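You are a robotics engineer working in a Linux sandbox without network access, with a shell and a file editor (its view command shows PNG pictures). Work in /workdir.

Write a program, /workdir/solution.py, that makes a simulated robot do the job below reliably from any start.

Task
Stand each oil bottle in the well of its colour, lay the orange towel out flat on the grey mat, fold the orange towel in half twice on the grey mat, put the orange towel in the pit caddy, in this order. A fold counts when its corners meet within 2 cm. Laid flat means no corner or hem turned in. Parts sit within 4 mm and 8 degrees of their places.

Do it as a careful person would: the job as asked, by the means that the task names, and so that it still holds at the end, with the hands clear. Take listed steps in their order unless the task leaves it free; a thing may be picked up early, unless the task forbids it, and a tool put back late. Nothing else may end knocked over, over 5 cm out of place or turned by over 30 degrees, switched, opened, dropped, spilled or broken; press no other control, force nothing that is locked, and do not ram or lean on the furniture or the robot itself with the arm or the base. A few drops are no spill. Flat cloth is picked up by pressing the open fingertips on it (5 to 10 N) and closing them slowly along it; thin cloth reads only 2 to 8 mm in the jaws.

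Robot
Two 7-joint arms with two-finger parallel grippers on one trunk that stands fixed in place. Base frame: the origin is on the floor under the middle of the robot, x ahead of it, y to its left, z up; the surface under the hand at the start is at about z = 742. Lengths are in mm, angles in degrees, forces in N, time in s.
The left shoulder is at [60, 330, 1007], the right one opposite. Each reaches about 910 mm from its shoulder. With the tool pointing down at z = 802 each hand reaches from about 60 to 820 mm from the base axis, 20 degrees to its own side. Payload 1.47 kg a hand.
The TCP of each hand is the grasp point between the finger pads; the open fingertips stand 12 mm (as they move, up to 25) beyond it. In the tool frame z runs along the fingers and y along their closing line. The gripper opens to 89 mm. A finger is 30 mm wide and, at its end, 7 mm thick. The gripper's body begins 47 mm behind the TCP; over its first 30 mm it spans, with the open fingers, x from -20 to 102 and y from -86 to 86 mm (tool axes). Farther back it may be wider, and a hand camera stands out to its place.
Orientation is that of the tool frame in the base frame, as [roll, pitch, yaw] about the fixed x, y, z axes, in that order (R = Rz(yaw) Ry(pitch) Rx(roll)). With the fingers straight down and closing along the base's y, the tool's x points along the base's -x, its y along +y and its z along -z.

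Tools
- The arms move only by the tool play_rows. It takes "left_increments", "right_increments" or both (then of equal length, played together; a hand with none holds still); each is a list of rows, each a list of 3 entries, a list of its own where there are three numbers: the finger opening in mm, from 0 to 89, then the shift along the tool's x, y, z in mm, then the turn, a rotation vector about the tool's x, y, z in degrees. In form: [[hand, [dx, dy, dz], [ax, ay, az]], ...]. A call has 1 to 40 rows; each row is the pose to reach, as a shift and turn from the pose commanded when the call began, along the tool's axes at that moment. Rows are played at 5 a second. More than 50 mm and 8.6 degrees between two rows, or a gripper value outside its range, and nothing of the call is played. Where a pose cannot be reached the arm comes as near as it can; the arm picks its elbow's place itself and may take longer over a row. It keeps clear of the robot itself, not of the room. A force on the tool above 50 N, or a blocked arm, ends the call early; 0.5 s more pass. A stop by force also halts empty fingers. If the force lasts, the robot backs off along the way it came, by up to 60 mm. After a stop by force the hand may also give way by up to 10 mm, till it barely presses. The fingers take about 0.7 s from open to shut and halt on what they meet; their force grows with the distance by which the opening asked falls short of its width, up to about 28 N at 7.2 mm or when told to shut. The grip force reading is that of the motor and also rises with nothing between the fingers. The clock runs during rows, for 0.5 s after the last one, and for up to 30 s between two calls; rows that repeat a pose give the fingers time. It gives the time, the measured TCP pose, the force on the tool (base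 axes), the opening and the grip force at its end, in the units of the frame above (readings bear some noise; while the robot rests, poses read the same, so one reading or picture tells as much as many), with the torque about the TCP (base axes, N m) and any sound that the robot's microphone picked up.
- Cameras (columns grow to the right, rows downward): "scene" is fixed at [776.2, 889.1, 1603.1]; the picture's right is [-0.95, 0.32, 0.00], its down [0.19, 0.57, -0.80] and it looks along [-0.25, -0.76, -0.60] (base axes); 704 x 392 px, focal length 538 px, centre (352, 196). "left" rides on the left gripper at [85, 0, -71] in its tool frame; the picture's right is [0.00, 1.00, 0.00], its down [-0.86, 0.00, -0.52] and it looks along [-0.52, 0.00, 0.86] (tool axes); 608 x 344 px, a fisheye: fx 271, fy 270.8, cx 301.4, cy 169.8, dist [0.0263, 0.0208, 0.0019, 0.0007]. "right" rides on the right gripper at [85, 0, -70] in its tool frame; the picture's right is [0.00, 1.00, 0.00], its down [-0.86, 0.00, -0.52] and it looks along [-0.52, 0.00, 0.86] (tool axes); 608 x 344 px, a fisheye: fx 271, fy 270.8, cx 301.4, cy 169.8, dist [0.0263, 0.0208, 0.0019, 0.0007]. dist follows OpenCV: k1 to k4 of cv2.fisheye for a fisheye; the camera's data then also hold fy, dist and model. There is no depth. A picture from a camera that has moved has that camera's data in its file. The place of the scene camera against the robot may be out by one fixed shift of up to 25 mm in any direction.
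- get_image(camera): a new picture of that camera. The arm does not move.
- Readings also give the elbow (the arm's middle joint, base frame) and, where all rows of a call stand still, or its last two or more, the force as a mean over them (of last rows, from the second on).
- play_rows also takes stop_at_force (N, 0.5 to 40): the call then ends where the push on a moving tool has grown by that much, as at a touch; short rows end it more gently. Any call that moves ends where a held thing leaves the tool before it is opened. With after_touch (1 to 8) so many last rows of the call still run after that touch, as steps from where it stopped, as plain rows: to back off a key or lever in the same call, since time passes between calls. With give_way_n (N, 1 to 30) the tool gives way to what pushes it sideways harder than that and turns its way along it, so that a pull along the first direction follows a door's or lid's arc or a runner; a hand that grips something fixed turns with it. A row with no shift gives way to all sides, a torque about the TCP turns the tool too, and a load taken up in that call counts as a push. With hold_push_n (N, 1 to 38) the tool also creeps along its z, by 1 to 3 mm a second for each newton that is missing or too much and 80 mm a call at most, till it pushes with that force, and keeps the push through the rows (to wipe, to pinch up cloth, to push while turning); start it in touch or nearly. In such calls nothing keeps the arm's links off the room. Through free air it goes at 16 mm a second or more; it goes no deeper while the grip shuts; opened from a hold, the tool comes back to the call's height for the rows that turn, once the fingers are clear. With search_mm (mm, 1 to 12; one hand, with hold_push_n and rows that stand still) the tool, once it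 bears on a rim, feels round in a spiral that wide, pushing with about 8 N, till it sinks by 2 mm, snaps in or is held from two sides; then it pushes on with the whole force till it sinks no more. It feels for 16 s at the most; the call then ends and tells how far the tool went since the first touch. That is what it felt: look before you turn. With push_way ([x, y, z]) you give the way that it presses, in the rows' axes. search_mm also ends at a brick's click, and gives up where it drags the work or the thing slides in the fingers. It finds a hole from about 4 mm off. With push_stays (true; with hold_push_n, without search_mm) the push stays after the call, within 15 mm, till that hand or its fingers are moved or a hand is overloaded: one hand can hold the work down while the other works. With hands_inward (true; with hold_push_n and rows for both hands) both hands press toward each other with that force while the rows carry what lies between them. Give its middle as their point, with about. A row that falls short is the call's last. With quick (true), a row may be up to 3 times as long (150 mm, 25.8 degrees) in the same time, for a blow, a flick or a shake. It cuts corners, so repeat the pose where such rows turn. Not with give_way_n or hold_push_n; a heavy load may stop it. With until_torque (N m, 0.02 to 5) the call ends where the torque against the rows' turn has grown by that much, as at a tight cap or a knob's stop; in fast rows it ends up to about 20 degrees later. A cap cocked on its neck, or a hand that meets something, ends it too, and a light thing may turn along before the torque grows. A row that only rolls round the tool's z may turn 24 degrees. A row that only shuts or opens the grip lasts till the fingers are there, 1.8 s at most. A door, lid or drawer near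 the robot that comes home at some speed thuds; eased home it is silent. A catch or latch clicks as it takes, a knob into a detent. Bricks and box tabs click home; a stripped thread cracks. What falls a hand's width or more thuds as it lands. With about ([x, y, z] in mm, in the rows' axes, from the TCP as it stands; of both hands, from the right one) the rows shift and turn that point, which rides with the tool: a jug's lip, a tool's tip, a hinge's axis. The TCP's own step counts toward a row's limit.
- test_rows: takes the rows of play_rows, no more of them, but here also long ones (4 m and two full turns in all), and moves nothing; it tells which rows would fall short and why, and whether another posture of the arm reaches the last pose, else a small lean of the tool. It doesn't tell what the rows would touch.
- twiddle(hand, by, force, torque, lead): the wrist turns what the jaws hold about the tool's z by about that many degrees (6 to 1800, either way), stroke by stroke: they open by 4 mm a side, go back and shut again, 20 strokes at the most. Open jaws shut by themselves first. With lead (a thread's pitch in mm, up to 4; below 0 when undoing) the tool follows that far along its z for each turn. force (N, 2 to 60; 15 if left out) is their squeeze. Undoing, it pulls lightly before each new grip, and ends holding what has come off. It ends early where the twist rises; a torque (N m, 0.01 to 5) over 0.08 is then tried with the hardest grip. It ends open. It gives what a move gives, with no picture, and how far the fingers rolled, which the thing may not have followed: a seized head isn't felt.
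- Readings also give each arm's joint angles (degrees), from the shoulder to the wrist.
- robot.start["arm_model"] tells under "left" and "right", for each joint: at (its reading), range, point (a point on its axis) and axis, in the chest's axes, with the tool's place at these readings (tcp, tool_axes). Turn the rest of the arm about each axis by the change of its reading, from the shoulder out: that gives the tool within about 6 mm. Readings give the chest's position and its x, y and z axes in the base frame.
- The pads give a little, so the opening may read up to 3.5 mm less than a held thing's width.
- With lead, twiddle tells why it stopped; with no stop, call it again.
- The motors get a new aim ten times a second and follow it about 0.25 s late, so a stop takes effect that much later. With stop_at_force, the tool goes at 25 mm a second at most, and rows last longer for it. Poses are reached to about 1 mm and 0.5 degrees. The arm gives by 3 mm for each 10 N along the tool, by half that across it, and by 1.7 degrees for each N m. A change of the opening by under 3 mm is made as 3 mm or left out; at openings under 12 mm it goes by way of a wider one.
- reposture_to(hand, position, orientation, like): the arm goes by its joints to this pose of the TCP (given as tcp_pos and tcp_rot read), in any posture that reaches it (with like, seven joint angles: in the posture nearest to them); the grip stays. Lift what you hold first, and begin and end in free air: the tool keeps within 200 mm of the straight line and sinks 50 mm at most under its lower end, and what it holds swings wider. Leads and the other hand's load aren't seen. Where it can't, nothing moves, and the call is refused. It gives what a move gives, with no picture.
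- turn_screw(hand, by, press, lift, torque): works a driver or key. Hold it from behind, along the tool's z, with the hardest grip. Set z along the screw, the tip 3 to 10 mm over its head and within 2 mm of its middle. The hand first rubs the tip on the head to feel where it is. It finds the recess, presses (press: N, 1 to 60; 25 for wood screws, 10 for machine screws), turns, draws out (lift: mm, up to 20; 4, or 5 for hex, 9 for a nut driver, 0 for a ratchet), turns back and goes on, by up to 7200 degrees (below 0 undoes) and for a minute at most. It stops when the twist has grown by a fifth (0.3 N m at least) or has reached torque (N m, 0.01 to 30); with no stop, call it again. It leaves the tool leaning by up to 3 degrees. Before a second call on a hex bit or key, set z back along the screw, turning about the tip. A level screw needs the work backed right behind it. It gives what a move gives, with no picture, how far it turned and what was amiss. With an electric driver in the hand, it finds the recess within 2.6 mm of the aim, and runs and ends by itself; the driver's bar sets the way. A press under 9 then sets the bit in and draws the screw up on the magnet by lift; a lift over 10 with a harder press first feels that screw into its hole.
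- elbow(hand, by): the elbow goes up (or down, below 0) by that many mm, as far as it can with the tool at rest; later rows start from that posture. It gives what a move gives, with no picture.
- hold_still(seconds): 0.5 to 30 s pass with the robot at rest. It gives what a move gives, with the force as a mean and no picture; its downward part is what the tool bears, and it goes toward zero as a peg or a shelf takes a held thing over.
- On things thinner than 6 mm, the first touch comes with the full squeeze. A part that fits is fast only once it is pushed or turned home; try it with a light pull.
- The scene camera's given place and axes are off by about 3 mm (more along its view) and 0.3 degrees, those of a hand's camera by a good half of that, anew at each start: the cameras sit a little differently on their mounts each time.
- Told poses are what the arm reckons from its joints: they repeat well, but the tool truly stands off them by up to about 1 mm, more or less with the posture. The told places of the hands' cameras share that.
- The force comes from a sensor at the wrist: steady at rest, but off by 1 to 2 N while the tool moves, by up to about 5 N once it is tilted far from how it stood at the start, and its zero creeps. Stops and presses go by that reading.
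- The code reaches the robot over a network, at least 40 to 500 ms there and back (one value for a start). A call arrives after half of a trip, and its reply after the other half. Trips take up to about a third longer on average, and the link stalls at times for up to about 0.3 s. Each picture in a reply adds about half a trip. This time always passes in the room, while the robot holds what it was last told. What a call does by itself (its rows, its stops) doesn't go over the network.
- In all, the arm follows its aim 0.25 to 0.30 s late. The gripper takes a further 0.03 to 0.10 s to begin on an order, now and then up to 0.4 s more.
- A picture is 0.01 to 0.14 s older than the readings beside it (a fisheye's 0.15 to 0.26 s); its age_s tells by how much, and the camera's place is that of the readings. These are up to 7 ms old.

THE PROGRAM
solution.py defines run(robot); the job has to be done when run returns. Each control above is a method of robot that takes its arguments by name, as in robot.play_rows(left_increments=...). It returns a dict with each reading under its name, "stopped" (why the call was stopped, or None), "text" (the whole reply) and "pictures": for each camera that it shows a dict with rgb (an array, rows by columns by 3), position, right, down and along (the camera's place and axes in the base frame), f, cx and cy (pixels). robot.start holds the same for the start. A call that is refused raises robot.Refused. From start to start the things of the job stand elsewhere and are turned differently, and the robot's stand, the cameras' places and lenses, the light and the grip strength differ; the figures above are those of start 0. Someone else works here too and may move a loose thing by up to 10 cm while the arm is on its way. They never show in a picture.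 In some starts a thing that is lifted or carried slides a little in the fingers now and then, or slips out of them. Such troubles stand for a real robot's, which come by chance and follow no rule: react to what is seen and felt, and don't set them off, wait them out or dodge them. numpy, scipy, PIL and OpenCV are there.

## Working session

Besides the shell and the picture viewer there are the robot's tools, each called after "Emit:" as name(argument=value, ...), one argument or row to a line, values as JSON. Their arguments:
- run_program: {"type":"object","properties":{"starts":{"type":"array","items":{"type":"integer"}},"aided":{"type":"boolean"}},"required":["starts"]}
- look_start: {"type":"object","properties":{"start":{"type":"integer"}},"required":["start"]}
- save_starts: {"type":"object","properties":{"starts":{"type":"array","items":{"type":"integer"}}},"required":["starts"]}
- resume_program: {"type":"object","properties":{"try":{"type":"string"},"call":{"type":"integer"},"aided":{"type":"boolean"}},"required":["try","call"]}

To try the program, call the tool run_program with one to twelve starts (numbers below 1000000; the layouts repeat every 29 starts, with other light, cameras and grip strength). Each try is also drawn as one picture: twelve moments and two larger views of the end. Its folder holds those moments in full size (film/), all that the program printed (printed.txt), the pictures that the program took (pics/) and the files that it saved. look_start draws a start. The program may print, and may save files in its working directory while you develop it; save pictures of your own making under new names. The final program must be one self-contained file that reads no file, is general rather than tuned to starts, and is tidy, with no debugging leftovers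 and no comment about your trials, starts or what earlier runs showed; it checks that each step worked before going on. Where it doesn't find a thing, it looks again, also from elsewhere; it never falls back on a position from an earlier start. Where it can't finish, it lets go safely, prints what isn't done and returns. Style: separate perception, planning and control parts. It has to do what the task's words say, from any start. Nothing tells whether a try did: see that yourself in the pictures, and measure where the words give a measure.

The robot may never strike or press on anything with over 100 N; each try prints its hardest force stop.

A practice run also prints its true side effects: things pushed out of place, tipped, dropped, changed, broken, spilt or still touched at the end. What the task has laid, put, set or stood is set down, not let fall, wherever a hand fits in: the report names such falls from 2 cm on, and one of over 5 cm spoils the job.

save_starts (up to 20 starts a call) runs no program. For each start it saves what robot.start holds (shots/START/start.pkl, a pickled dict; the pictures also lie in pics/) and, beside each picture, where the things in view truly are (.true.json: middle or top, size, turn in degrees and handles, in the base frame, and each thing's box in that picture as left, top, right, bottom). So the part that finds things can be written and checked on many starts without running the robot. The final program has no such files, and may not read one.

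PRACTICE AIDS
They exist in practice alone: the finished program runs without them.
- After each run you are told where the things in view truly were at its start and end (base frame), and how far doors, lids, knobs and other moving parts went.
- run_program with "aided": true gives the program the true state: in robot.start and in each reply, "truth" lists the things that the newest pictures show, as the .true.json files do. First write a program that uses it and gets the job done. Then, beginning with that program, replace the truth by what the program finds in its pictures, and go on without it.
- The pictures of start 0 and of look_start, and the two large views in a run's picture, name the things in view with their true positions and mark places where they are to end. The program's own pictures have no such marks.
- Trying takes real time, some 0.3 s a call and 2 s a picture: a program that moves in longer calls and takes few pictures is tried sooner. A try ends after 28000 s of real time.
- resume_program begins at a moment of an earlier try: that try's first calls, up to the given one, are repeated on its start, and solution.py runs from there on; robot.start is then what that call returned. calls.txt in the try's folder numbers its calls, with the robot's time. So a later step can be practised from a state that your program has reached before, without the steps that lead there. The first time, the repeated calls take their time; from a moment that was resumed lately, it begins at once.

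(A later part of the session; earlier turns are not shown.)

```bash
cd /workdir && cat src/c_plan2.py src/c_plan3.py
```

```text
# ---------------------------------------------------------------------------- clearances

Room = namedtuple("Room", "caddy mat")


def balls(hand, pose):
    """Centres and radii of balls that cover a hand, its wrist and its forearm."""
    finger = pose.grip / 2 + 2.0
    shape = np.array([[0, -finger, 5, 16], [0, finger, 5, 16], [0, -finger - 6, -28, 20],
                      [0, finger + 6, -28, 20], [0, -62, -66, 25], [0, 62, -66, 25],
                      [0, 0, -72, 32], [45, 0, -72, 27], [82, 0, -72, 26], [0, 0, -135, 50],
                      [0, 0, -190, 50], [0, 0, -WRIST_TO_TCP, 60]], float)
    centres = pose.pos + rotation(pose).apply(shape[:, :3])
    back = [*-way(bearing(hand, centres[-1])), 0.35]
    forearm = centres[-1] + np.outer([76, 150, 225, 300], back)
    return np.vstack([centres, forearm]), np.append(shape[:, 3], [62.0] * 4)


def gap_between(poses):
    """The clearance between the two arms."""
    (a, a_radii), (b, b_radii) = (balls(hand, poses[hand]) for hand in HANDS)
    return float((np.linalg.norm(a[:, None] - b, axis=2) - a_radii[:, None] - b_radii).min())


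def gap_to_room(caddy, hand, pose):
    """The clearance from an arm to the caddy and its bottles, and from all but the fingers to the table."""
    centres, radii = balls(hand, pose)
    offsets = (centres[:, :2] - caddy.middle) @ np.transpose([caddy.inward, caddy.row])
    to_walls = np.abs(offsets - [WELLS_TO_MIDDLE, 0.0]) - np.array(CADDY_SIZE) / 2
    to_bottles = np.abs(offsets) - [BOTTLE_RADIUS, 2 * WELL_PITCH + BOTTLE_RADIUS]
    gaps = [np.linalg.norm(np.column_stack([level, centres[:, 2] - top]).clip(0), axis=1) - radii
            for level, top in ((to_walls, RIM + 4.0), (to_bottles, FLOOR + BOTTLE_HEIGHT))]
    return float(min(np.min(gaps), (centres[:, 2] - radii)[4:].min() - TABLE))


def least_gap(start, legs):
    """The least clearance between the arms on their way through poses."""
    poses, gaps = dict(start), []
    for leg in legs:
        gaps += [gap_between({h: blend(h, poses[h], leg.get(h, poses[h]), share) for h in HANDS})
                 for share in np.linspace(0.125, 1.0, 8)]
        poses.update(leg)
    return min(gaps)


def plan_travel(now, goals):
    """Legs that take the hands to their goals through free air without meeting each other."""
    ends = {**now, **goals}
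    singly = [[{hand: goals[hand]} for hand in order if hand in goals] for order in (HANDS, HANDS[::-1])]
    aside = [[{a: rest_pose(a)}, {b: ends[b]}] + ([{a: goals[a]}] if a in goals else [])
             for a, b in (HANDS, HANDS[::-1]) if b in goals]
    apart = [[{hand: rest_pose(hand) for hand in HANDS}, goals]]
    options = [[goals]] + singly + aside + apart
    wanted = min(40.0, gap_between(now) - 1.0, gap_between(ends) - 1.0 if len(goals) == 2 else 40.0)
    return max(options, key=lambda legs: min(least_gap(now, legs), wanted))


def awkwardness(room, hand, pose):
    """The cost of a pose; over 10 where the arm can't take it or would come near something.

    The farther the robot stands from the table, the less room its elbows have behind it.
    """
    too_near = max(225.0, -room.mat.depth(np.zeros(2)) - 60.0) - norm(wrist_of(hand, pose)[0][:2])
    return (norm(pose.lean) / 25.0 + (abs(roll(hand, pose)) / 150.0) ** 4
            + max(abs(roll(hand, pose)) - 145.0, 0.0) + max(too_near, 0.0) + max(too_near / 60.0 + 1.0, 0.0)
            + max(stretch(hand, pose) - FULL_STRETCH, 0.0)
            + 2.0 * max(12.0 - gap_to_room(room.caddy, hand, pose), 0.0)
            + 2.0 * max(RIGHT_LIMIT + 16.0 - room.mat.side(balls(hand, pose)[0][:2, :2]).min(), 0.0))


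# --------------------------------------------------------------------- spreading the towel

class Pinch(namedtuple("Pinch", "pose slide")):
    """The open hand on the cloth, and the way that it slides while it shuts."""

    def shut(self, pressed):
        """Poses that shut the hand, given the one in which its open fingers press on the cloth."""
        return [shifted(pressed, self.slide)._replace(grip=0.0)]


class EdgePinch(namedtuple("EdgePinch", "pose inward scoop")):
    """The inner finger stands still on the cloth while the outer one sweeps the edge up against it.
    The hand leans `scoop` degrees further meanwhile, which keeps the outer finger on the mat."""

    def shut(self, pressed):
        def half_gap(tilt, gap):
            level, upward = gap / 2 * way(tilt)
            return np.array([*(level * self.inward), upward])

        tilt = pressed.lean @ self.inward
        inner, lean = fingertip(pressed) + half_gap(tilt, pressed.grip), pressed.lean + self.scoop * self.inward
        return [by_fingertip(Pose(inner - half_gap(tilt + self.scoop, gap), pressed.yaw, lean, grip))
                for gap, grip in ((pressed.grip / 2, pressed.grip / 2), (9.0, 0.0))]


Hold = namedtuple("Hold", "places span stale")
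Hold.__doc__ = "Where the hands let go, how far apart, and for how many rounds the towel has opened no more."


class Pair(namedtuple("Pair", "yaws span out slant")):
    """Two hands whose fingertips hold the towel `span` apart, across the heading `out`.

    `yaws` gives the yaw of each against that heading; they lean toward each other by `slant`.
    """

    def at(self, middle, z):
        left = left_of(way(self.out))
        return {hand: within_reach(hand, pose_at(middle + side * self.span / 2 * left, z,
                                                 self.out + self.yaws[hand], 0.0, -side * self.slant * left))
                for hand, side in zip(HANDS, (1.0, -1.0))}


def pair_of(poses, slant=0.0):
    across = (fingertip(poses["left"]) - fingertip(poses["right"]))[:2]
    out = heading(across) - 90.0
    return Pair({hand: wrap(pose.yaw - out) for hand, pose in poses.items()}, norm(across), out, slant)


def middle_of(poses):
    return np.mean([fingertip(pose)[:2] for pose in poses.values()], axis=0)


def pinch_at(hand, xy, yaw, opening, slide=(0.0, 0.0), pitch=0.0):
    """A pinch with both fingertips on the table: for reach, it may only tip about its closing line."""
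    outward = np.sign(way(yaw) @ way(bearing(hand, xy)))
    for extra in range(0, 31, 2):
        tilt = np.clip(pitch + outward * extra, -30.0, 30.0)
        pose = by_fingertip(pose_at(xy + np.clip(0.6 * tilt, -7.0, 7.0) * way(yaw), TABLE, yaw,
                                    opening, tilt * way(yaw)))
        if stretch(hand, pose) < EASY_STRETCH:
            break
    return Pinch(pose, np.array(slide, float))


def approach(pinches):
    """The poses from which the hands come down on the cloth."""
    return {hand: drawn_in(hand, shifted(pinch.pose, z=150.0)) for hand, pinch in pinches.items()}


def clear_side(room, front, length, width):
    """How far to the left of the mat's middle the towel can lie, clear of the caddy."""
    wells = np.array([room.caddy.well(colour) for colour in room.caddy.order])
    for side in np.arange(200.0 - width / 2, width / 2 - 240.0, -5.0):
        hem = np.linspace(*(room.mat.place(front + depth, side + width / 2) for depth in (0.0, length)), 20)
        if (min(room.caddy.distance(xy) for xy in hem) > 30.0
                and np.linalg.norm(hem[:14, None] - wells, axis=2).min() > 90.0):
            break
    return float(side)


def plan_lift(mat, poses, slant):
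    """Legs that lift the towel with both hands and bring it over the front of the mat."""
    middle, front = middle_of(poses), mat.place(110.0, 0.0)
    raised = {hand: drawn_in(hand, shifted(pose, z=170.0)._replace(grip=0.0)) for hand, pose in poses.items()}
    square = pair_of(poses, slant)._replace(out=heading(mat.out))
    return [raised, square.at((middle + front) / 2, CARRY), square.at(front, CARRY)]


def can_lift(mat, pinches, slant):
    """Whether both hands can pinch, lift and lay without meeting or winding a wrist round."""
    poses = {hand: pinch.pose for hand, pinch in pinches.items()}
    if gap_between(poses) < 18.0:
        return False
    legs = [poses] + plan_lift(mat, poses, slant)
    legs.append(pair_of(legs[-1], slant).at(mat.place(300.0, -40.0), TABLE + 30.0))
    rolls = np.array([[roll(hand, leg[hand]) for hand in HANDS] for leg in legs])
    return (np.abs(rolls).max() < 148.0 and np.abs(np.diff(rolls, axis=0)).max() < 150.0
            and least_gap(approach(pinches), legs) > 18.0)


def straddles(room, hand, tip, inset):
    """Ways in which a hand can take a tip of the towel between its fingers, with their costs."""
    xy, opening = tip.xy + inset * tip.inward, 38.0 + inset
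    for _ in range(12):
        fingers = xy + np.outer([-0.5, 0.5], opening * left_of(tip.inward))
        if room.mat.depth(fingers).min() < -12.0 or room.mat.side(fingers).min() < RIGHT_LIMIT + 20.0:
            xy, opening = xy + 3.0 * tip.inward, min(opening + 5.0, 86.0)
    moved = norm(xy - tip.xy) - inset
    options = [(abs(skew) / 50.0, pinch_at(hand, xy, heading(tip.inward) + turn + skew, opening, pitch=pitch))
               for turn, skew, pitch in product((0.0, 180.0), (0.0, 30.0, -30.0), (0.0, 20.0, -20.0))]
    return [(cost + moved / 20.0 + awkwardness(room, hand, pinch.pose), pinch) for cost, pinch in options]


def hem_pinches(room, hand, tip, along):
    """Ways in which a hand can gather a square corner along one of its hems, with their costs."""
    inward = left_of(along) * np.sign(left_of(along) @ tip.inward)
    xy = tip.xy + 11.0 * inward + 19.0 * along
    if not (85.0 < tip.angle < 118.0 and 0.5 < along @ tip.inward < 0.87 and room.mat.depth(tip.xy) > -12.0):
        return []
    options = [pinch_at(hand, xy, heading(inward) + turn, 42.0, 16.0 * along, pitch)
               for turn, pitch in product((0.0, 180.0), (0.0, 13.0, -13.0, 24.0, -24.0))]
    return [(awkwardness(room, hand, pinch.pose), pinch) for pinch in options]


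def doubt(tip):
    """True corners are mostly sharp, and the stripe runs far from them."""
    return max(tip.angle - 108.0, 0.0) / 8.0 + 2.0 * np.clip((60.0 - tip.to_stripe) / 30.0, 0.0, 1.0)


def promise(edge, lengthwise):
    """What holding an edge by its ends is worth: a short hem most, part of a long hem least."""
    straight = np.clip((0.25 - edge.bulge / edge.length) / 0.15, 0.0, 1.0)
    worth = (1.5 * straight * (edge.length < 395.0) - max(220.0 - edge.length, 0.0) / 30.0
             + min(edge.length, 300.0) / 200.0 - 2.0 * lengthwise * (edge.length < 330.0))
    if edge.stripe_off is not None and edge.length < 290.0:
        worth += 3.0 * (np.clip((80.0 - abs(edge.stripe_off)) / 35.0, 0.0, 1.0) * (0.5 + 0.5 * straight)
                        * np.clip((50.0 - edge.stripe_slant) / 20.0, 0.0, 1.0))
    return worth


def repetition(last, left, right):
    """The cost of taking the towel once more in the way that has just led nowhere."""
    if last is None:
        return 0.0
    again = sum(np.linalg.norm(last.places - tip.xy, axis=1).min() < 75.0 for tip in (left, right))
    return 5.0 * (last.span > WIDE_HOLD and norm(left.xy - right.xy) > WIDE_HOLD) + 2.5 * last.stale * (again == 2)


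def plan_tips(room, cloth, inset, last):
    """Pinches for both hands on the two most promising tips that they can take together."""
    tips, plans = cloth.tips(), []
    known = {(hand, tip.index): straddles(room, hand, tip, inset) for hand in HANDS for tip in tips}
    for left, right in permutations(tips, 2):
        across = left.xy - right.xy
        if norm(across) < 125.0 or unit(across) @ room.mat.left < -0.35:
            continue
        options = [[(cost + 0.8, pinch) for cost, pinch in known[hand, tip.index]]
                   + hem_pinches(room, hand, tip, along)
                   for hand, tip, along in (("left", left, -unit(across)), ("right", right, unit(across)))]
        base = (doubt(left) + doubt(right) + repetition(last, left, right)
                - promise(cloth.edge(left, right), cloth.lengthwise(left.xy, right.xy)))
        base += 0.7 * (left_of(across) @ (left.inward + right.inward) > 0.0)
        plans += [(base + 0.4 * (cost + more), {"left": a, "right": b})
                  for (cost, a), (more, b) in product(*options) if max(cost, more) < 6.0]
    for cost, plan in sorted(plans, key=lambda entry: entry[0])[:3000]:
        if can_lift(room.mat, plan, TRAIL_SLANT):
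            dbg('tips',[(r1(t.xy),round(t.angle)) for t in tips],round(cost,1))
            return plan
    return None


def plan_tip(room, cloth, inset):
    """A pinch for one hand on the likeliest corner."""
    options = [(doubt(tip) + cost + (hand == "left"), {hand: pinch}) for tip in cloth.tips() for hand in HANDS
               for cost, pinch in straddles(room, hand, tip, inset)]
    options += [(6.0 + awkwardness(room, hand, pinch.pose), {hand: pinch}) for hand in HANDS
                for pinch in (pinch_at(hand, cloth.middle, yaw, 60.0) for yaw in range(0, 360, 45))]
    return min(options, key=lambda entry: entry[0])[1]


def plan_hem(room, cloth):
    """Pinches on the corners of a short hem that lies flat and doesn't face away from the robot."""
    for left, right in permutations(cloth.tips(), 2):
        edge, across = cloth.edge(left, right), unit(left.xy - right.xy)
        if (edge.stripe_off is None or not 222.0 < edge.length < 270.0 or edge.bulge > 12.0
                or abs(edge.stripe_off) > 28.0 or edge.stripe_slant > 8.0 or across @ room.mat.left < -0.3
                or left_of(across) @ left.inward > 0.0):
            continue
        options = hem_pinches(room, "left", left, -across), hem_pinches(room, "right", right, across)
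        plans = [(cost + more, {"left": a, "right": b}) for (cost, a), (more, b) in product(*options)]
        for cost, plan in sorted(plans, key=lambda entry: entry[0]):
            if cost < 6.0 and can_lift(room.mat, plan, 0.0):
                return plan
    return None


def plan_trail(room, pair):
    """Legs that draw the hanging towel away from the robot, so that its free end trails.

    A wide hold is laid askew, which turns one of the short hems toward the robot.
    """
    mat, low, options = room.mat, TABLE + 25.0, []
    hang = min(TOWEL_LENGTH * TOWEL_WIDTH / (pair.span + 45.0), TOWEL_LENGTH) - 15.0
    skew = TRAIL_SKEW if pair.span > WIDE_HOLD else 0.0
    for less, depth, side in product((0.0, 30.0, 60.0), (310.0, 285.0, 260.0), range(30, -101, -15)):
        laying = pair._replace(span=min(pair.span, 370.0) - less * (skew > 0.0), out=heading(mat.out) + skew)
        poses = laying.at(mat.place(depth, side), low)
        left, right = (fingertip(poses[hand])[:2] for hand in HANDS)
        faults = [-215.0 - mat.side(right), 55.0 - room.caddy.distance(left), norm(poses["left"].lean) - 42.0,
                  18.0 - gap_between(poses)]
        faults += [10.0 - gap_to_room(room.caddy, hand, pose._replace(grip=60.0)) for hand, pose in poses.items()]
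        options.append((max(0.0, *faults), len(options), laying, depth, side))
        if not options[-1][0]:
            break
    fault, _, laying, depth, side = min(options)
    first, touch = 15.0 + laying.span / 2 * np.sin(np.radians(skew)), TABLE + hang
    travel = depth - first
    half = max(touch - 0.4 * travel, low + 0.45 * (touch - low))
    stops = [(first - 25.0, CARRY), (first - 25.0, min(touch + 45.0, CARRY)), (first, touch + 10.0), (first + 0.55 * travel, half),
             (depth, max(half - 0.55 * travel, low + 10.0)), (depth, low + fault)]
    return [laying.at(mat.place(depth, side), z) for depth, z in stops]


def plan_lay(room, pair, length, width):
    """Legs that lay the towel flat toward the robot, and where its middle comes to lie."""
    front = FRONT if length > width else FRONT - 20.0
    side = clear_side(room, front, length, width)
    stops = ((length + 13.0, CARRY - TABLE), (length + 13.0, length - 2.0), (length - 69.0, length - 95.0),
             (105.0, 93.0), (15.0, 19.0), (-10.0, 5.0))
    return ([pair.at(room.mat.place(front + depth, side), TABLE + z) for depth, z in stops],
            room.mat.place(front + length / 2, side))


def plan_draw(mat, hand, pose):
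    """Legs in which one hand lifts the towel and draws it out along the front of the mat."""
    toward, middle = (-1.0, 45.0) if hand == "right" else (1.0, 50.0)
    stops = [(pose.pos[:2], max(pose.pos[2], TABLE + 200.0)), (mat.place(80.0, middle - 170.0 * toward), CARRY + 20.0),
             (mat.place(100.0, middle + 160.0 * toward), TABLE + 95.0), (mat.place(100.0, middle + 170.0 * toward), TABLE + 25.0)]
    wrist = np.clip(roll(hand, pose), -120.0, 120.0)
    return [{hand: within_reach(hand, pose_at(xy, z, bearing(hand, xy) + wrist, 0.0))} for xy, z in stops]


# ----------------------------------------------------------------------- folding the towel

def lies_ready(room, cloth):
    """Whether the flat towel lies lengthwise on the mat, where the hands can fold it."""
    box = cloth.box(room.mat.out)
    return (box.depth > box.width and box.out @ room.mat.out > 0.97 and room.mat.margin(cloth.outline) > 3.0
            and plan_halving(room, cloth) is not None)


def plan_halving(room, cloth):
    """Pinches that raise a ridge across the middle of the flat towel."""
    box = cloth.box(room.mat.out)
    corners = cloth.corners(box)
    middle, across = corners.mean(0), unit(3.0 * unit(corners[3] - corners[2]) + left_of(box.out))
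    options = []
    for hand, side in zip(HANDS, (1.0, -1.0)):
        xy = middle + side * (cloth.reach(middle, side * across) - 22.0) * across
        pinches = (pinch_at(hand, xy, heading(across) + turn, 44.0) for turn in (0.0, 180.0))
        options.append([(awkwardness(room, hand, pinch.pose), pinch) for pinch in pinches])
    plans = [(cost + more, {"left": a, "right": b}) for (cost, a), (more, b) in product(*options)
             if max(cost, more) < 6.0 and gap_between({"left": a.pose, "right": b.pose}) > 18.0]
    return min(plans, key=lambda entry: entry[0])[1] if plans else None


def plan_doubling(room, poses):
    """Legs that lift the ridge till both halves hang, and legs that lay them down together.

    In the bend of the second fold the inner layer gains on the outer one. The left hand leans
    as the halves touch down; that shifts the upper half to the left, and so shares out that gain.
    """
    mat, pair, (far, side) = room.mat, pair_of(poses), packet_place(room)
    legs = []
    for depth, z, share in ((200.0, 198.0, 1.0), (160.0, 153.0, 1.0), (100.0, 98.0, 0.7), (20.0, 25.0, 0.2), (0.0, 8.0, 0.0)):
        legs.append({hand: within_reach(hand, pose_at(
            mat.place(far - PACKET[0] + 15.0 + depth, side + sign * pair.span / 2), TABLE + z,
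            heading(mat.out) + pair.yaws[hand], 0.0, share * lean * mat.out))
            for hand, sign, lean in (("left", 1.0, P['lean1']), ("right", -1.0, 0.0))})
    return [pair.at(middle_of(poses), TABLE + 208.0), legs[0]], legs[1:]


def edge_pinch(xy, inward, bite, tilt, scoop, turn, tip=0.0):
    """A pinch on all layers of an edge, with one finger beside it and one `bite` inside it.
    The hand leans inward by `tilt`, and along the edge by `tip`."""
    opening, lean = bite + BESIDE, tilt * inward + tip * left_of(inward)
    pose = pose_at(xy + (bite - opening / 2) * inward, TABLE, heading(inward) + turn, opening, lean)
    return EdgePinch(by_fingertip(pose), inward, scoop)


def plan_turnover(corner, out):
    """The right hand's pinch on the doubled towel's right edge, which ends at `corner`, and the
    legs that roll that edge over to the left one.

    The hand stays low and leans far: the curved cloth is stiff enough to carry its corners.
    """
    over, bite = left_of(out), P['bite2']
    start, end = corner - P['back2'] * out, P['end2'] - bite
    pinch = edge_pinch(start, over, bite, P['tilt2'], P['scoop2'], -90.0)
    stops = ((bite + 4.0, 22.0, 10.0), (bite + 8.0, 40.0, 45.0), (bite + 30.0, 52.0, 62.0), (bite + 70.0, 58.0, 62.0),
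             (end - 70.0, 54.0, 58.0), (end - 20.0, 44.0, 48.0), (end, 32.0, 42.0))
    return pinch, [{"right": by_fingertip(pose_at(start + along * over + P['skew2'] * along / end * out, TABLE + z, pinch.pose.yaw, 0.0, -lean * over))}
                   for along, z, lean in stops]


def plan_release(pose, opening):
    """Poses in which a leaning hand raises its upper finger and draws the lower one from under an edge."""
    aside = -unit(pose.lean)
    closing = rotation(pose).apply([0.0, 1.0, 0.0])
    opened = pose._replace(pos=pose.pos + (opening / 2 - 6.0) * np.sign(closing[2]) * closing, grip=opening)
    return [opened, shifted(opened, 40.0 * aside, 14.0)]


def corner_pinch(room, corner, out):
    """The left hand's pinch on the packet's far edge, next to the place where the four corners meet."""
    pinches = (edge_pinch(corner - P['aside3'] * left_of(out), -out, P['bite3'], P['tilt3'], P['scoop3'], turn, tip)
               for turn, tip in product((90.0, -90.0), (0.0, 4.0, 8.0)))
    turn = heading(room.caddy.inward) - heading(out)

    def cost(pinch):
        stowed = pose_at(room.caddy.tray + 50.0 * room.caddy.inward, TABLE, pinch.pose.yaw + turn, 0.0)
        poses = [pinch.pose] + pinch.shut(shifted(pinch.pose, z=6.0))
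        return (max(awkwardness(room, "left", pose) for pose in poses) + abs(pinch.pose.lean @ left_of(out)) / 4.0
                + max(abs(roll("left", stowed)) - 135.0, 0.0) / 10.0)

    return min(((cost(pinch), pinch) for pinch in pinches), key=lambda entry: entry[0])


def packet_place(room):
    """Depth and side of a place for the doubled towel's far edge at which the hands have room to
    fold it again and to pick it up."""
    mat = room.mat

    def cost(place):
        far, side = place
        pinch, legs = plan_turnover(mat.place(far, side - TOWEL_WIDTH / 2), mat.out)
        folding = [pinch.pose] + [leg["right"] for leg in legs[-3:]] + plan_release(legs[-1]["right"], 30.0)
        folding += [pose_at(mat.place(far - PACKET[0] + 15.0, side - 105.0), TABLE + 30.0, 0.0, 0.0)]
        taking = corner_pinch(room, mat.place(far + 6.0, side + TOWEL_WIDTH / 2 + 15.0), mat.out)[0]
        return (max(awkwardness(room, "right", pose) for pose in folding) + taking
                + abs(side - 40.0) / 100.0 + abs(FRONT + PACKET[0] - far) / 100.0)

    sides = np.arange(clear_side(room, FRONT, PACKET[0] + 30.0, TOWEL_WIDTH + 20.0), -96.0, -10.0)
    return min(product(PACKET[0] + FRONT + np.array([0.0, -22.0, 22.0]), sides), key=cost)


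# ----------------------------------------------------------------------- stowing the towel

def over_packet(corner, out, turn, stops):
    """Legs of the left hand, which holds the packet by a corner, over the packet's place."""
    grip = corner - (P['bite3'] + 2.0) * out - P['aside3'] * left_of(out)
    return [{"left": within_reach("left", pose_at(grip - back * way(heading(out) + 17.0), TABLE + z,
                                                  heading(-out) + turn, 0.0, -lean * out))} for back, z, lean in stops]


def plan_raising(corner, out, turn):
    """Legs that peel the packet off the mat, till it hangs higher than the bottles."""
    lean = P['tilt3'] + P['scoop3']
    return over_packet(corner, out, turn, ((10.0, 70.0, lean), (50.0, 135.0, 14.0), (115.0, 240.0, 0.0), (115.0, 335.0, 0.0)))


def plan_lowering(middle, out, turn):
    """Legs that lay the hanging packet round a place, with the hand ending near its far left corner."""
    z, drag = P['z3'], P['drag3']
    return over_packet(middle + PACKET / 2 @ [out, left_of(out)], out, turn, (
        (115.0, 335.0, 0.0), (125.0, 202.0, 0.0), (122.0, 177.0, 0.0), (88.0, 120.0, 0.0),
        (45.0 + drag / 2, 72.0, 0.0), (12.0 + drag, z + 12.0, 0.0), (0.0, z, 0.0)))


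def plan_fetch(caddy, cloth):
    """A pinch for the left hand on a towel that lies in the tray, clear of the walls and the bottles."""
    axes = np.array([caddy.inward, left_of(caddy.inward)])
    inside = cloth.outline + 45.0 * np.array([unit(cloth.middle - xy) for xy in cloth.outline])
    offsets = (inside - caddy.tray) @ axes.T
    best = offsets[np.linalg.norm(offsets - [60.0, 30.0], axis=1).argmin()]
    xy = caddy.tray + np.clip(best, [-10.0, -45.0], [70.0, 45.0]) @ axes
    pinches = (pinch_at("left", xy, heading(caddy.inward) + turn, 36.0) for turn in (0.0, 90.0, -90.0, 180.0))
    return {"left": min(pinches, key=lambda pinch: abs(roll("left", pinch.pose)))}
```

```bash
cd /workdir && cat src/d_ctl.py src/e_bottles.py
```

```text
# ======================================================================================
# Control
# ======================================================================================

class Arms:
    """Plays poses on the robot and keeps its latest readings."""

    def __init__(self, robot):
        self.robot = robot
        self.reading = robot.start
        self.mat = None
        self.grip = {hand: 0.0 if robot.start[hand + "_grasp_force"] > 10 else self.width(hand)
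                     for hand in HANDS}

    def turn(self, hand):
        return Rotation.from_euler("xyz", self.reading[hand + "_tcp_rot"], degrees=True)

    def pose(self, hand):
        return pose_from(self.reading[hand + "_tcp_pos"], self.turn(hand), self.grip[hand])

    def width(self, hand):
        return float(self.reading[hand + "_gripper_width"])

    def force(self, hand):
        return np.array(self.reading[hand + "_force"], float)

    def play(self, rows, **options):
        """One call: `rows` holds, for each row, the poses by hand. True if it ran to its end."""
        for hand in rows[0]:
            back, start = self.turn(hand).inv(), self.pose(hand).pos
            options[hand + "_increments"] = [
                [float(np.clip(row[hand].grip, 0.0, OPEN)),
                 back.apply(row[hand].pos - start).tolist(),
                 (back * rotation(row[hand])).as_rotvec(degrees=True).tolist()] for row in rows]
        self.reading = self.robot.play_rows(**options)
        self.grip.update({hand: pose.grip for hand, pose in rows[-1].items()})
        return not self.reading["stopped"]

    def elbow_room(self):
        """How far the right elbow is from the wall beside the mat."""
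        return self.mat.side(np.array(self.reading["right_elbow"][:2])) - WALL if self.mat else np.inf

    def rows_at_once(self, rows):
        """How many rows fit in one call. The right elbow moves no faster than its wrist, and is
        looked after before it can get to the wall."""
        if "right" not in rows[0]:
            return 40
        wrists = [wrist_of("right", pose)[0] for pose in [self.pose("right")] + [row["right"] for row in rows]]
        path = np.cumsum(np.linalg.norm(np.diff(wrists, axis=0), axis=1))
        return int(np.clip((path < self.elbow_room()).sum(), 1, 40))

    def move(self, goals, step=45.0, least=1, rest=0, **options):
        """Takes hands through poses, in step with each other. True if nothing stopped them.

        `goals` gives a pose or a list of poses by hand, `step` the longest row, `least` the
        fewest rows from one pose to the next, and `rest` the rows of standing still at the end.
        """
        goals = {hand: [goal] if isinstance(goal, Pose) else list(goal)
                 for hand, goal in goals.items()}
        legs = [{hand: poses[min(i, len(poses) - 1)] for hand, poses in goals.items()}
                for i in range(max(map(len, goals.values())))]
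        for _ in range(40):
            if "right" in goals and not options and self.elbow_room() < 80.0:
                self.reading = self.robot.elbow(hand="right", by=200.0)
            start, rows, leg_of_row = {hand: self.pose(hand) for hand in goals}, [], []
            for number, leg in enumerate(legs):
                count = max(least, *(rows_needed(h, start[h], leg[h], step) for h in leg))
                rows += [{h: blend(h, start[h], leg[h], k / count) for h in leg}
                         for k in range(1, count + 1)]
                leg_of_row += [number] * count
                start = leg
            count = self.rows_at_once(rows)
            if len(rows) <= count:
                return self.play((rows + rows[-1:] * rest)[:40], **options)
            if not self.play(rows[:count], **options):
                break
            legs = legs[leg_of_row[count]:]
        return False

    def travel(self, goals, rest=0):
        """Takes hands to poses through free air, each keeping out of the other's way."""
        legs = plan_travel({hand: self.pose(hand) for hand in HANDS}, goals)
        for leg in legs:
            self.move(leg, rest=rest if leg is legs[-1] else 0)
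        for hand, goal in goals.items():
            if goal.pos[2] > TABLE + 220.0:
                self.straighten(hand)

    def shift(self, hands, xy=(0.0, 0.0), z=0.0, **options):
        return self.move({hand: shifted(self.pose(hand), xy, z) for hand in hands}, **options)

    def set_grip(self, hands, grip, least=1, **options):
        return self.move({hand: self.pose(hand)._replace(grip=grip) for hand in hands},
                         least=least, **options)

    def wait(self, seconds):
        self.reading = self.robot.hold_still(seconds=seconds)

    def unwind(self, hand, pose):
        """Goes to a pose by the joints, ending with the elbow up and the wrist unwound."""
        side = -1.0 if hand == "left" else 1.0
        like = [side * bearing(hand, pose.pos), 10, 0, 100, 0, 80, -side * roll(hand, pose)]
        try:
            self.reading = self.robot.reposture_to(
                hand=hand, position=pose.pos.tolist(), like=like,
                orientation=rotation(pose).as_euler("xyz", degrees=True).tolist())
        except self.robot.Refused:
            self.move({hand: pose})

    def straighten(self, hand):
        """Unwinds an arm, in free air, whose elbow has wandered aside or whose joints have turned over."""
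        pose, joints = self.pose(hand), self.reading[hand + "_joint angles"]
        swung = joints[0] - (-1.0 if hand == "left" else 1.0) * heading(wrist_of(hand, pose)[0])
        if abs(wrap(swung)) > 10.0 or abs(joints[2]) > 20.0:
            self.unwind(hand, pose)

    def picture(self, hand):
        picture = dict(self.robot.get_image(camera=hand)["pictures"][hand])
        for key in ("position", "right", "down", "along"):
            picture[key] = np.array(picture[key], float)
        picture["rgb"] = np.ascontiguousarray(picture["rgb"], np.uint8)
        picture["covered"] = gripper_mask(picture, self.pose(hand)._replace(grip=self.width(hand)))
        return picture

    def look(self, hand, pose):
        """Goes to a pose, lets the picture catch up, and takes it."""
        self.travel({hand: pose}, rest=2)
        return self.picture(hand)


# ======================================================================================
# The job
# ======================================================================================

class GiveUp(Exception):
    """A step can't be finished."""


class Bottles:
    """Finds the caddy and stands the bottles in its wells, with the left hand."""

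    SWEEP = ((600.0, 120.0), (740.0, 60.0), (580.0, -80.0), (660.0, 290.0), (450.0, 120.0))

    def __init__(self, arms):
        self.arms = arms
        self.caddy = None
        self.standing = {}

    def read(self, picture, middle, held=None):
        """Updates the caddy and the bottles from a picture; also returns the rings in it."""
        rings = find_rings(picture, middle, 320.0)
        standing = find_standing(picture, middle, 320.0)
        standing.pop(held, None)
        if self.caddy:
            caddy = refit_caddy(self.caddy, rings, standing)
        else:
            row = find_row(rings)
            caddy = row and read_caddy(picture, row)
        if caddy:
            self.caddy, self.standing = caddy, standing
        return bool(caddy), rings

    def survey(self, held=None, turn=0.0):
        """Looks for the caddy where it was, then all over the table, and then at it closely."""
        def view(xy, height, turn=0.0):
            pose = view_pose("left", xy, height, bearing("left", xy) + turn)
            pose = pose._replace(grip=self.arms.grip["left"] if held else OPEN)
            return self.read(self.arms.look("left", pose), xy, held)

        def closely(turn):
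            return view(self.caddy.tray - 70.0 * self.caddy.inward, 300.0, turn)[0]

        if self.caddy and (closely(turn) or closely(turn + 50.0)):
            return
        for xy in self.SWEEP:
            found, rings = view(xy, 430.0)
            named = [ring.xy for ring in rings if ring.colour]
            for aside in (0.0, 50.0, -50.0):
                if not found and len(named) >= 2:
                    found = view(np.median(named, axis=0), 300.0, aside)[0]
            if found and (closely(turn) or closely(turn + 50.0)):
                return
        raise GiveUp("the caddy was not found")

    def left_to_do(self):
        return [colour for colour in self.caddy.order if colour not in self.standing
                or norm(self.standing[colour] - self.caddy.well(colour)) > 6.0]

    def holds(self, grasp):
        return abs(self.arms.width("left") - grasp.grip.width + 0.5) < 5.0

    def lift(self, grasp):
        """How high the foot of a bottle is that the hand holds as planned."""
        return self.arms.pose("left").pos[2] - grasp.pose((0.0, 0.0), 0.0, 0.0, 0.0).pos[2]

    def pick(self, grasp, colour):
        """Takes an upright bottle; returns where its foot is in the tool's frame, or None."""
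        arms, xy = self.arms, self.standing[colour]

        def over(lift, opening=grasp.grip.opening):
            return grasp.pose(xy, grasp.pick_yaw, lift, opening)

        picture = arms.look("left", drawn_in("left", over(OVER_BOTTLES)))
        seen = find_standing(picture, xy, 60.0).get(colour)
        if seen is None or norm(seen - xy) > 15.0:
            return None
        xy = self.standing[colour] = seen
        arms.move({"left": over(48.0)}, step=25.0)
        if arms.move({"left": over(0.0)}, step=5.0, stop_at_force=5.0):
            arms.set_grip(["left"], 0.0, least=3)
            held = arms.pose("left").pos + arms.turn("left").apply([0.0, 0.0, grasp.grip.depth])
            foot = arms.turn("left").inv().apply([*held[:2], FLOOR] - arms.pose("left").pos)
            if self.holds(grasp) and arms.move({"left": over(OVER_BOTTLES, 0.0)}, step=25.0):
                return foot
        self.let_go(grasp)
        return None

    def let_go(self, grasp):
        self.arms.set_grip(["left"], grasp.grip.release, least=2)
        self.arms.shift(["left"], z=max(OVER_BOTTLES - self.lift(grasp), 0.0), step=25.0)

    def find_well(self, grasp, colour):
        """Carries a bottle to where it doesn't hide its well; returns the well's exact place."""
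        for _ in range(2):
            well = self.caddy.well(colour)
            pose = grasp.pose(well - grasp.pitch * way(grasp.place_yaw), grasp.place_yaw, OVER_BOTTLES, 0.0)
            picture = self.arms.look("left", drawn_in("left", pose))
            if not self.holds(grasp):
                return None
            for ring in find_rings(picture, well, 60.0):
                if ring.colour in (colour, None) and norm(ring.xy - well) < 10.0:
                    return ring.xy
            self.survey(held=colour)
        return self.caddy.well(colour)

    def line_up(self, grasp, colour, foot, well, offset):
        """Moves the held bottle, just over its well, to a small offset from the well's middle."""
        arms = self.arms
        for _ in range(2):
            place = arms.pose("left").pos + arms.turn("left").apply(foot)
            miss = miss_of_foot(arms.picture("left"), place, well, colour) if self.holds(grasp) else None
            if miss is None:
                return False
            if norm(miss + offset) > 0.5:
                arms.shift(["left"], miss + offset, rest=2)
            if norm(miss + offset) < 2.0:
                break
        return True

    def seat(self, grasp, colour, foot, well):
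        """Lines the held bottle up with its well and lowers it in. True once it stands in it."""
        arms, axes = self.arms, np.array([way(grasp.place_yaw), way(grasp.place_yaw + 90.0)])
        seated = grasp.pose(well, grasp.place_yaw, 0.0, 0.0)
        arms.move({"left": [drawn_in("left", shifted(seated, z=OVER_BOTTLES)),
                            shifted(seated, z=RIM - FLOOR + 22.0)]}, step=25.0)
        if not arms.move({"left": shifted(seated, z=RIM - FLOOR + 3.0)}, step=5.0, rest=2, stop_at_force=3.0):
            arms.shift(["left"], z=4.0, rest=2)
        for offset in ((0, 0), (0, 0), (-1, 0), (1, 0), (0, 1), (0, -1), (-2, 0), (2, 0)):
            if not self.line_up(grasp, colour, foot, well, 1.1 * (offset @ axes)):
                return False
            above = self.lift(grasp)
            if arms.shift(["left"], z=-12.0, step=1.5, stop_at_force=3.0):
                arms.shift(["left"], z=-4.0 - self.lift(grasp), step=4.0, stop_at_force=5.0)
            dbg('SEAT', colour, offset, round(self.lift(grasp), 1))
            if self.lift(grasp) < 12.0:
                return True
            arms.shift(["left"], z=above - self.lift(grasp), rest=2)
        return False

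    def put_back(self, grasp, xy):
        arms = self.arms
        arms.shift(["left"], z=max(OVER_BOTTLES - self.lift(grasp), 0.0))
        arms.move({"left": [grasp.pose(xy, grasp.pick_yaw, lift, 0.0) for lift in (OVER_BOTTLES, 30.0)]}, step=25.0)
        arms.move({"left": grasp.pose(xy, grasp.pick_yaw, -5.0, 0.0)}, step=4.0, stop_at_force=4.0)

    def plan(self, colour):
        others = [xy for name, xy in self.standing.items() if name != colour]
        return plan_bottle(self.caddy, self.standing[colour], colour, others)

    def stand(self, colour):
        """Takes one bottle to its well, or else puts it back. True if it went in."""
        grasp = self.plan(colour)
        dbg(colour, grasp)
        foot = self.pick(grasp, colour)
        if foot is None:
            dbg('NOPICK')
            return False
        home = np.array([self.caddy.row, self.caddy.inward]) @ (self.standing[colour] - self.caddy.middle)
        well = self.find_well(grasp, colour)
        done = well is not None and self.seat(grasp, colour, foot, well)
        if done:
            self.standing[colour] = well
        elif self.holds(grasp):
            dbg('PUTBACK')
            self.put_back(grasp, self.caddy.middle + home @ [self.caddy.row, self.caddy.inward])
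        self.let_go(grasp)
        return done

    def stand_all(self):
        """Fills the wells in the order that leaves the camera a clear view of each."""
        for turn in (0.0, 0.0, 40.0, -40.0) * 3:
            self.survey(turn=turn)
            if not self.left_to_do():
                return
            colours = [colour for colour in self.left_to_do() if colour in self.standing]
            dbg('survey', self.caddy, self.standing, self.left_to_do())
            if colours and way(self.plan(colours[0]).place_yaw) @ self.caddy.row < 0.0:
                colours.reverse()
            for colour in colours:
                if colour not in self.standing or not self.stand(colour):
                    break
        raise GiveUp("not every bottle could be stood in its well")
```

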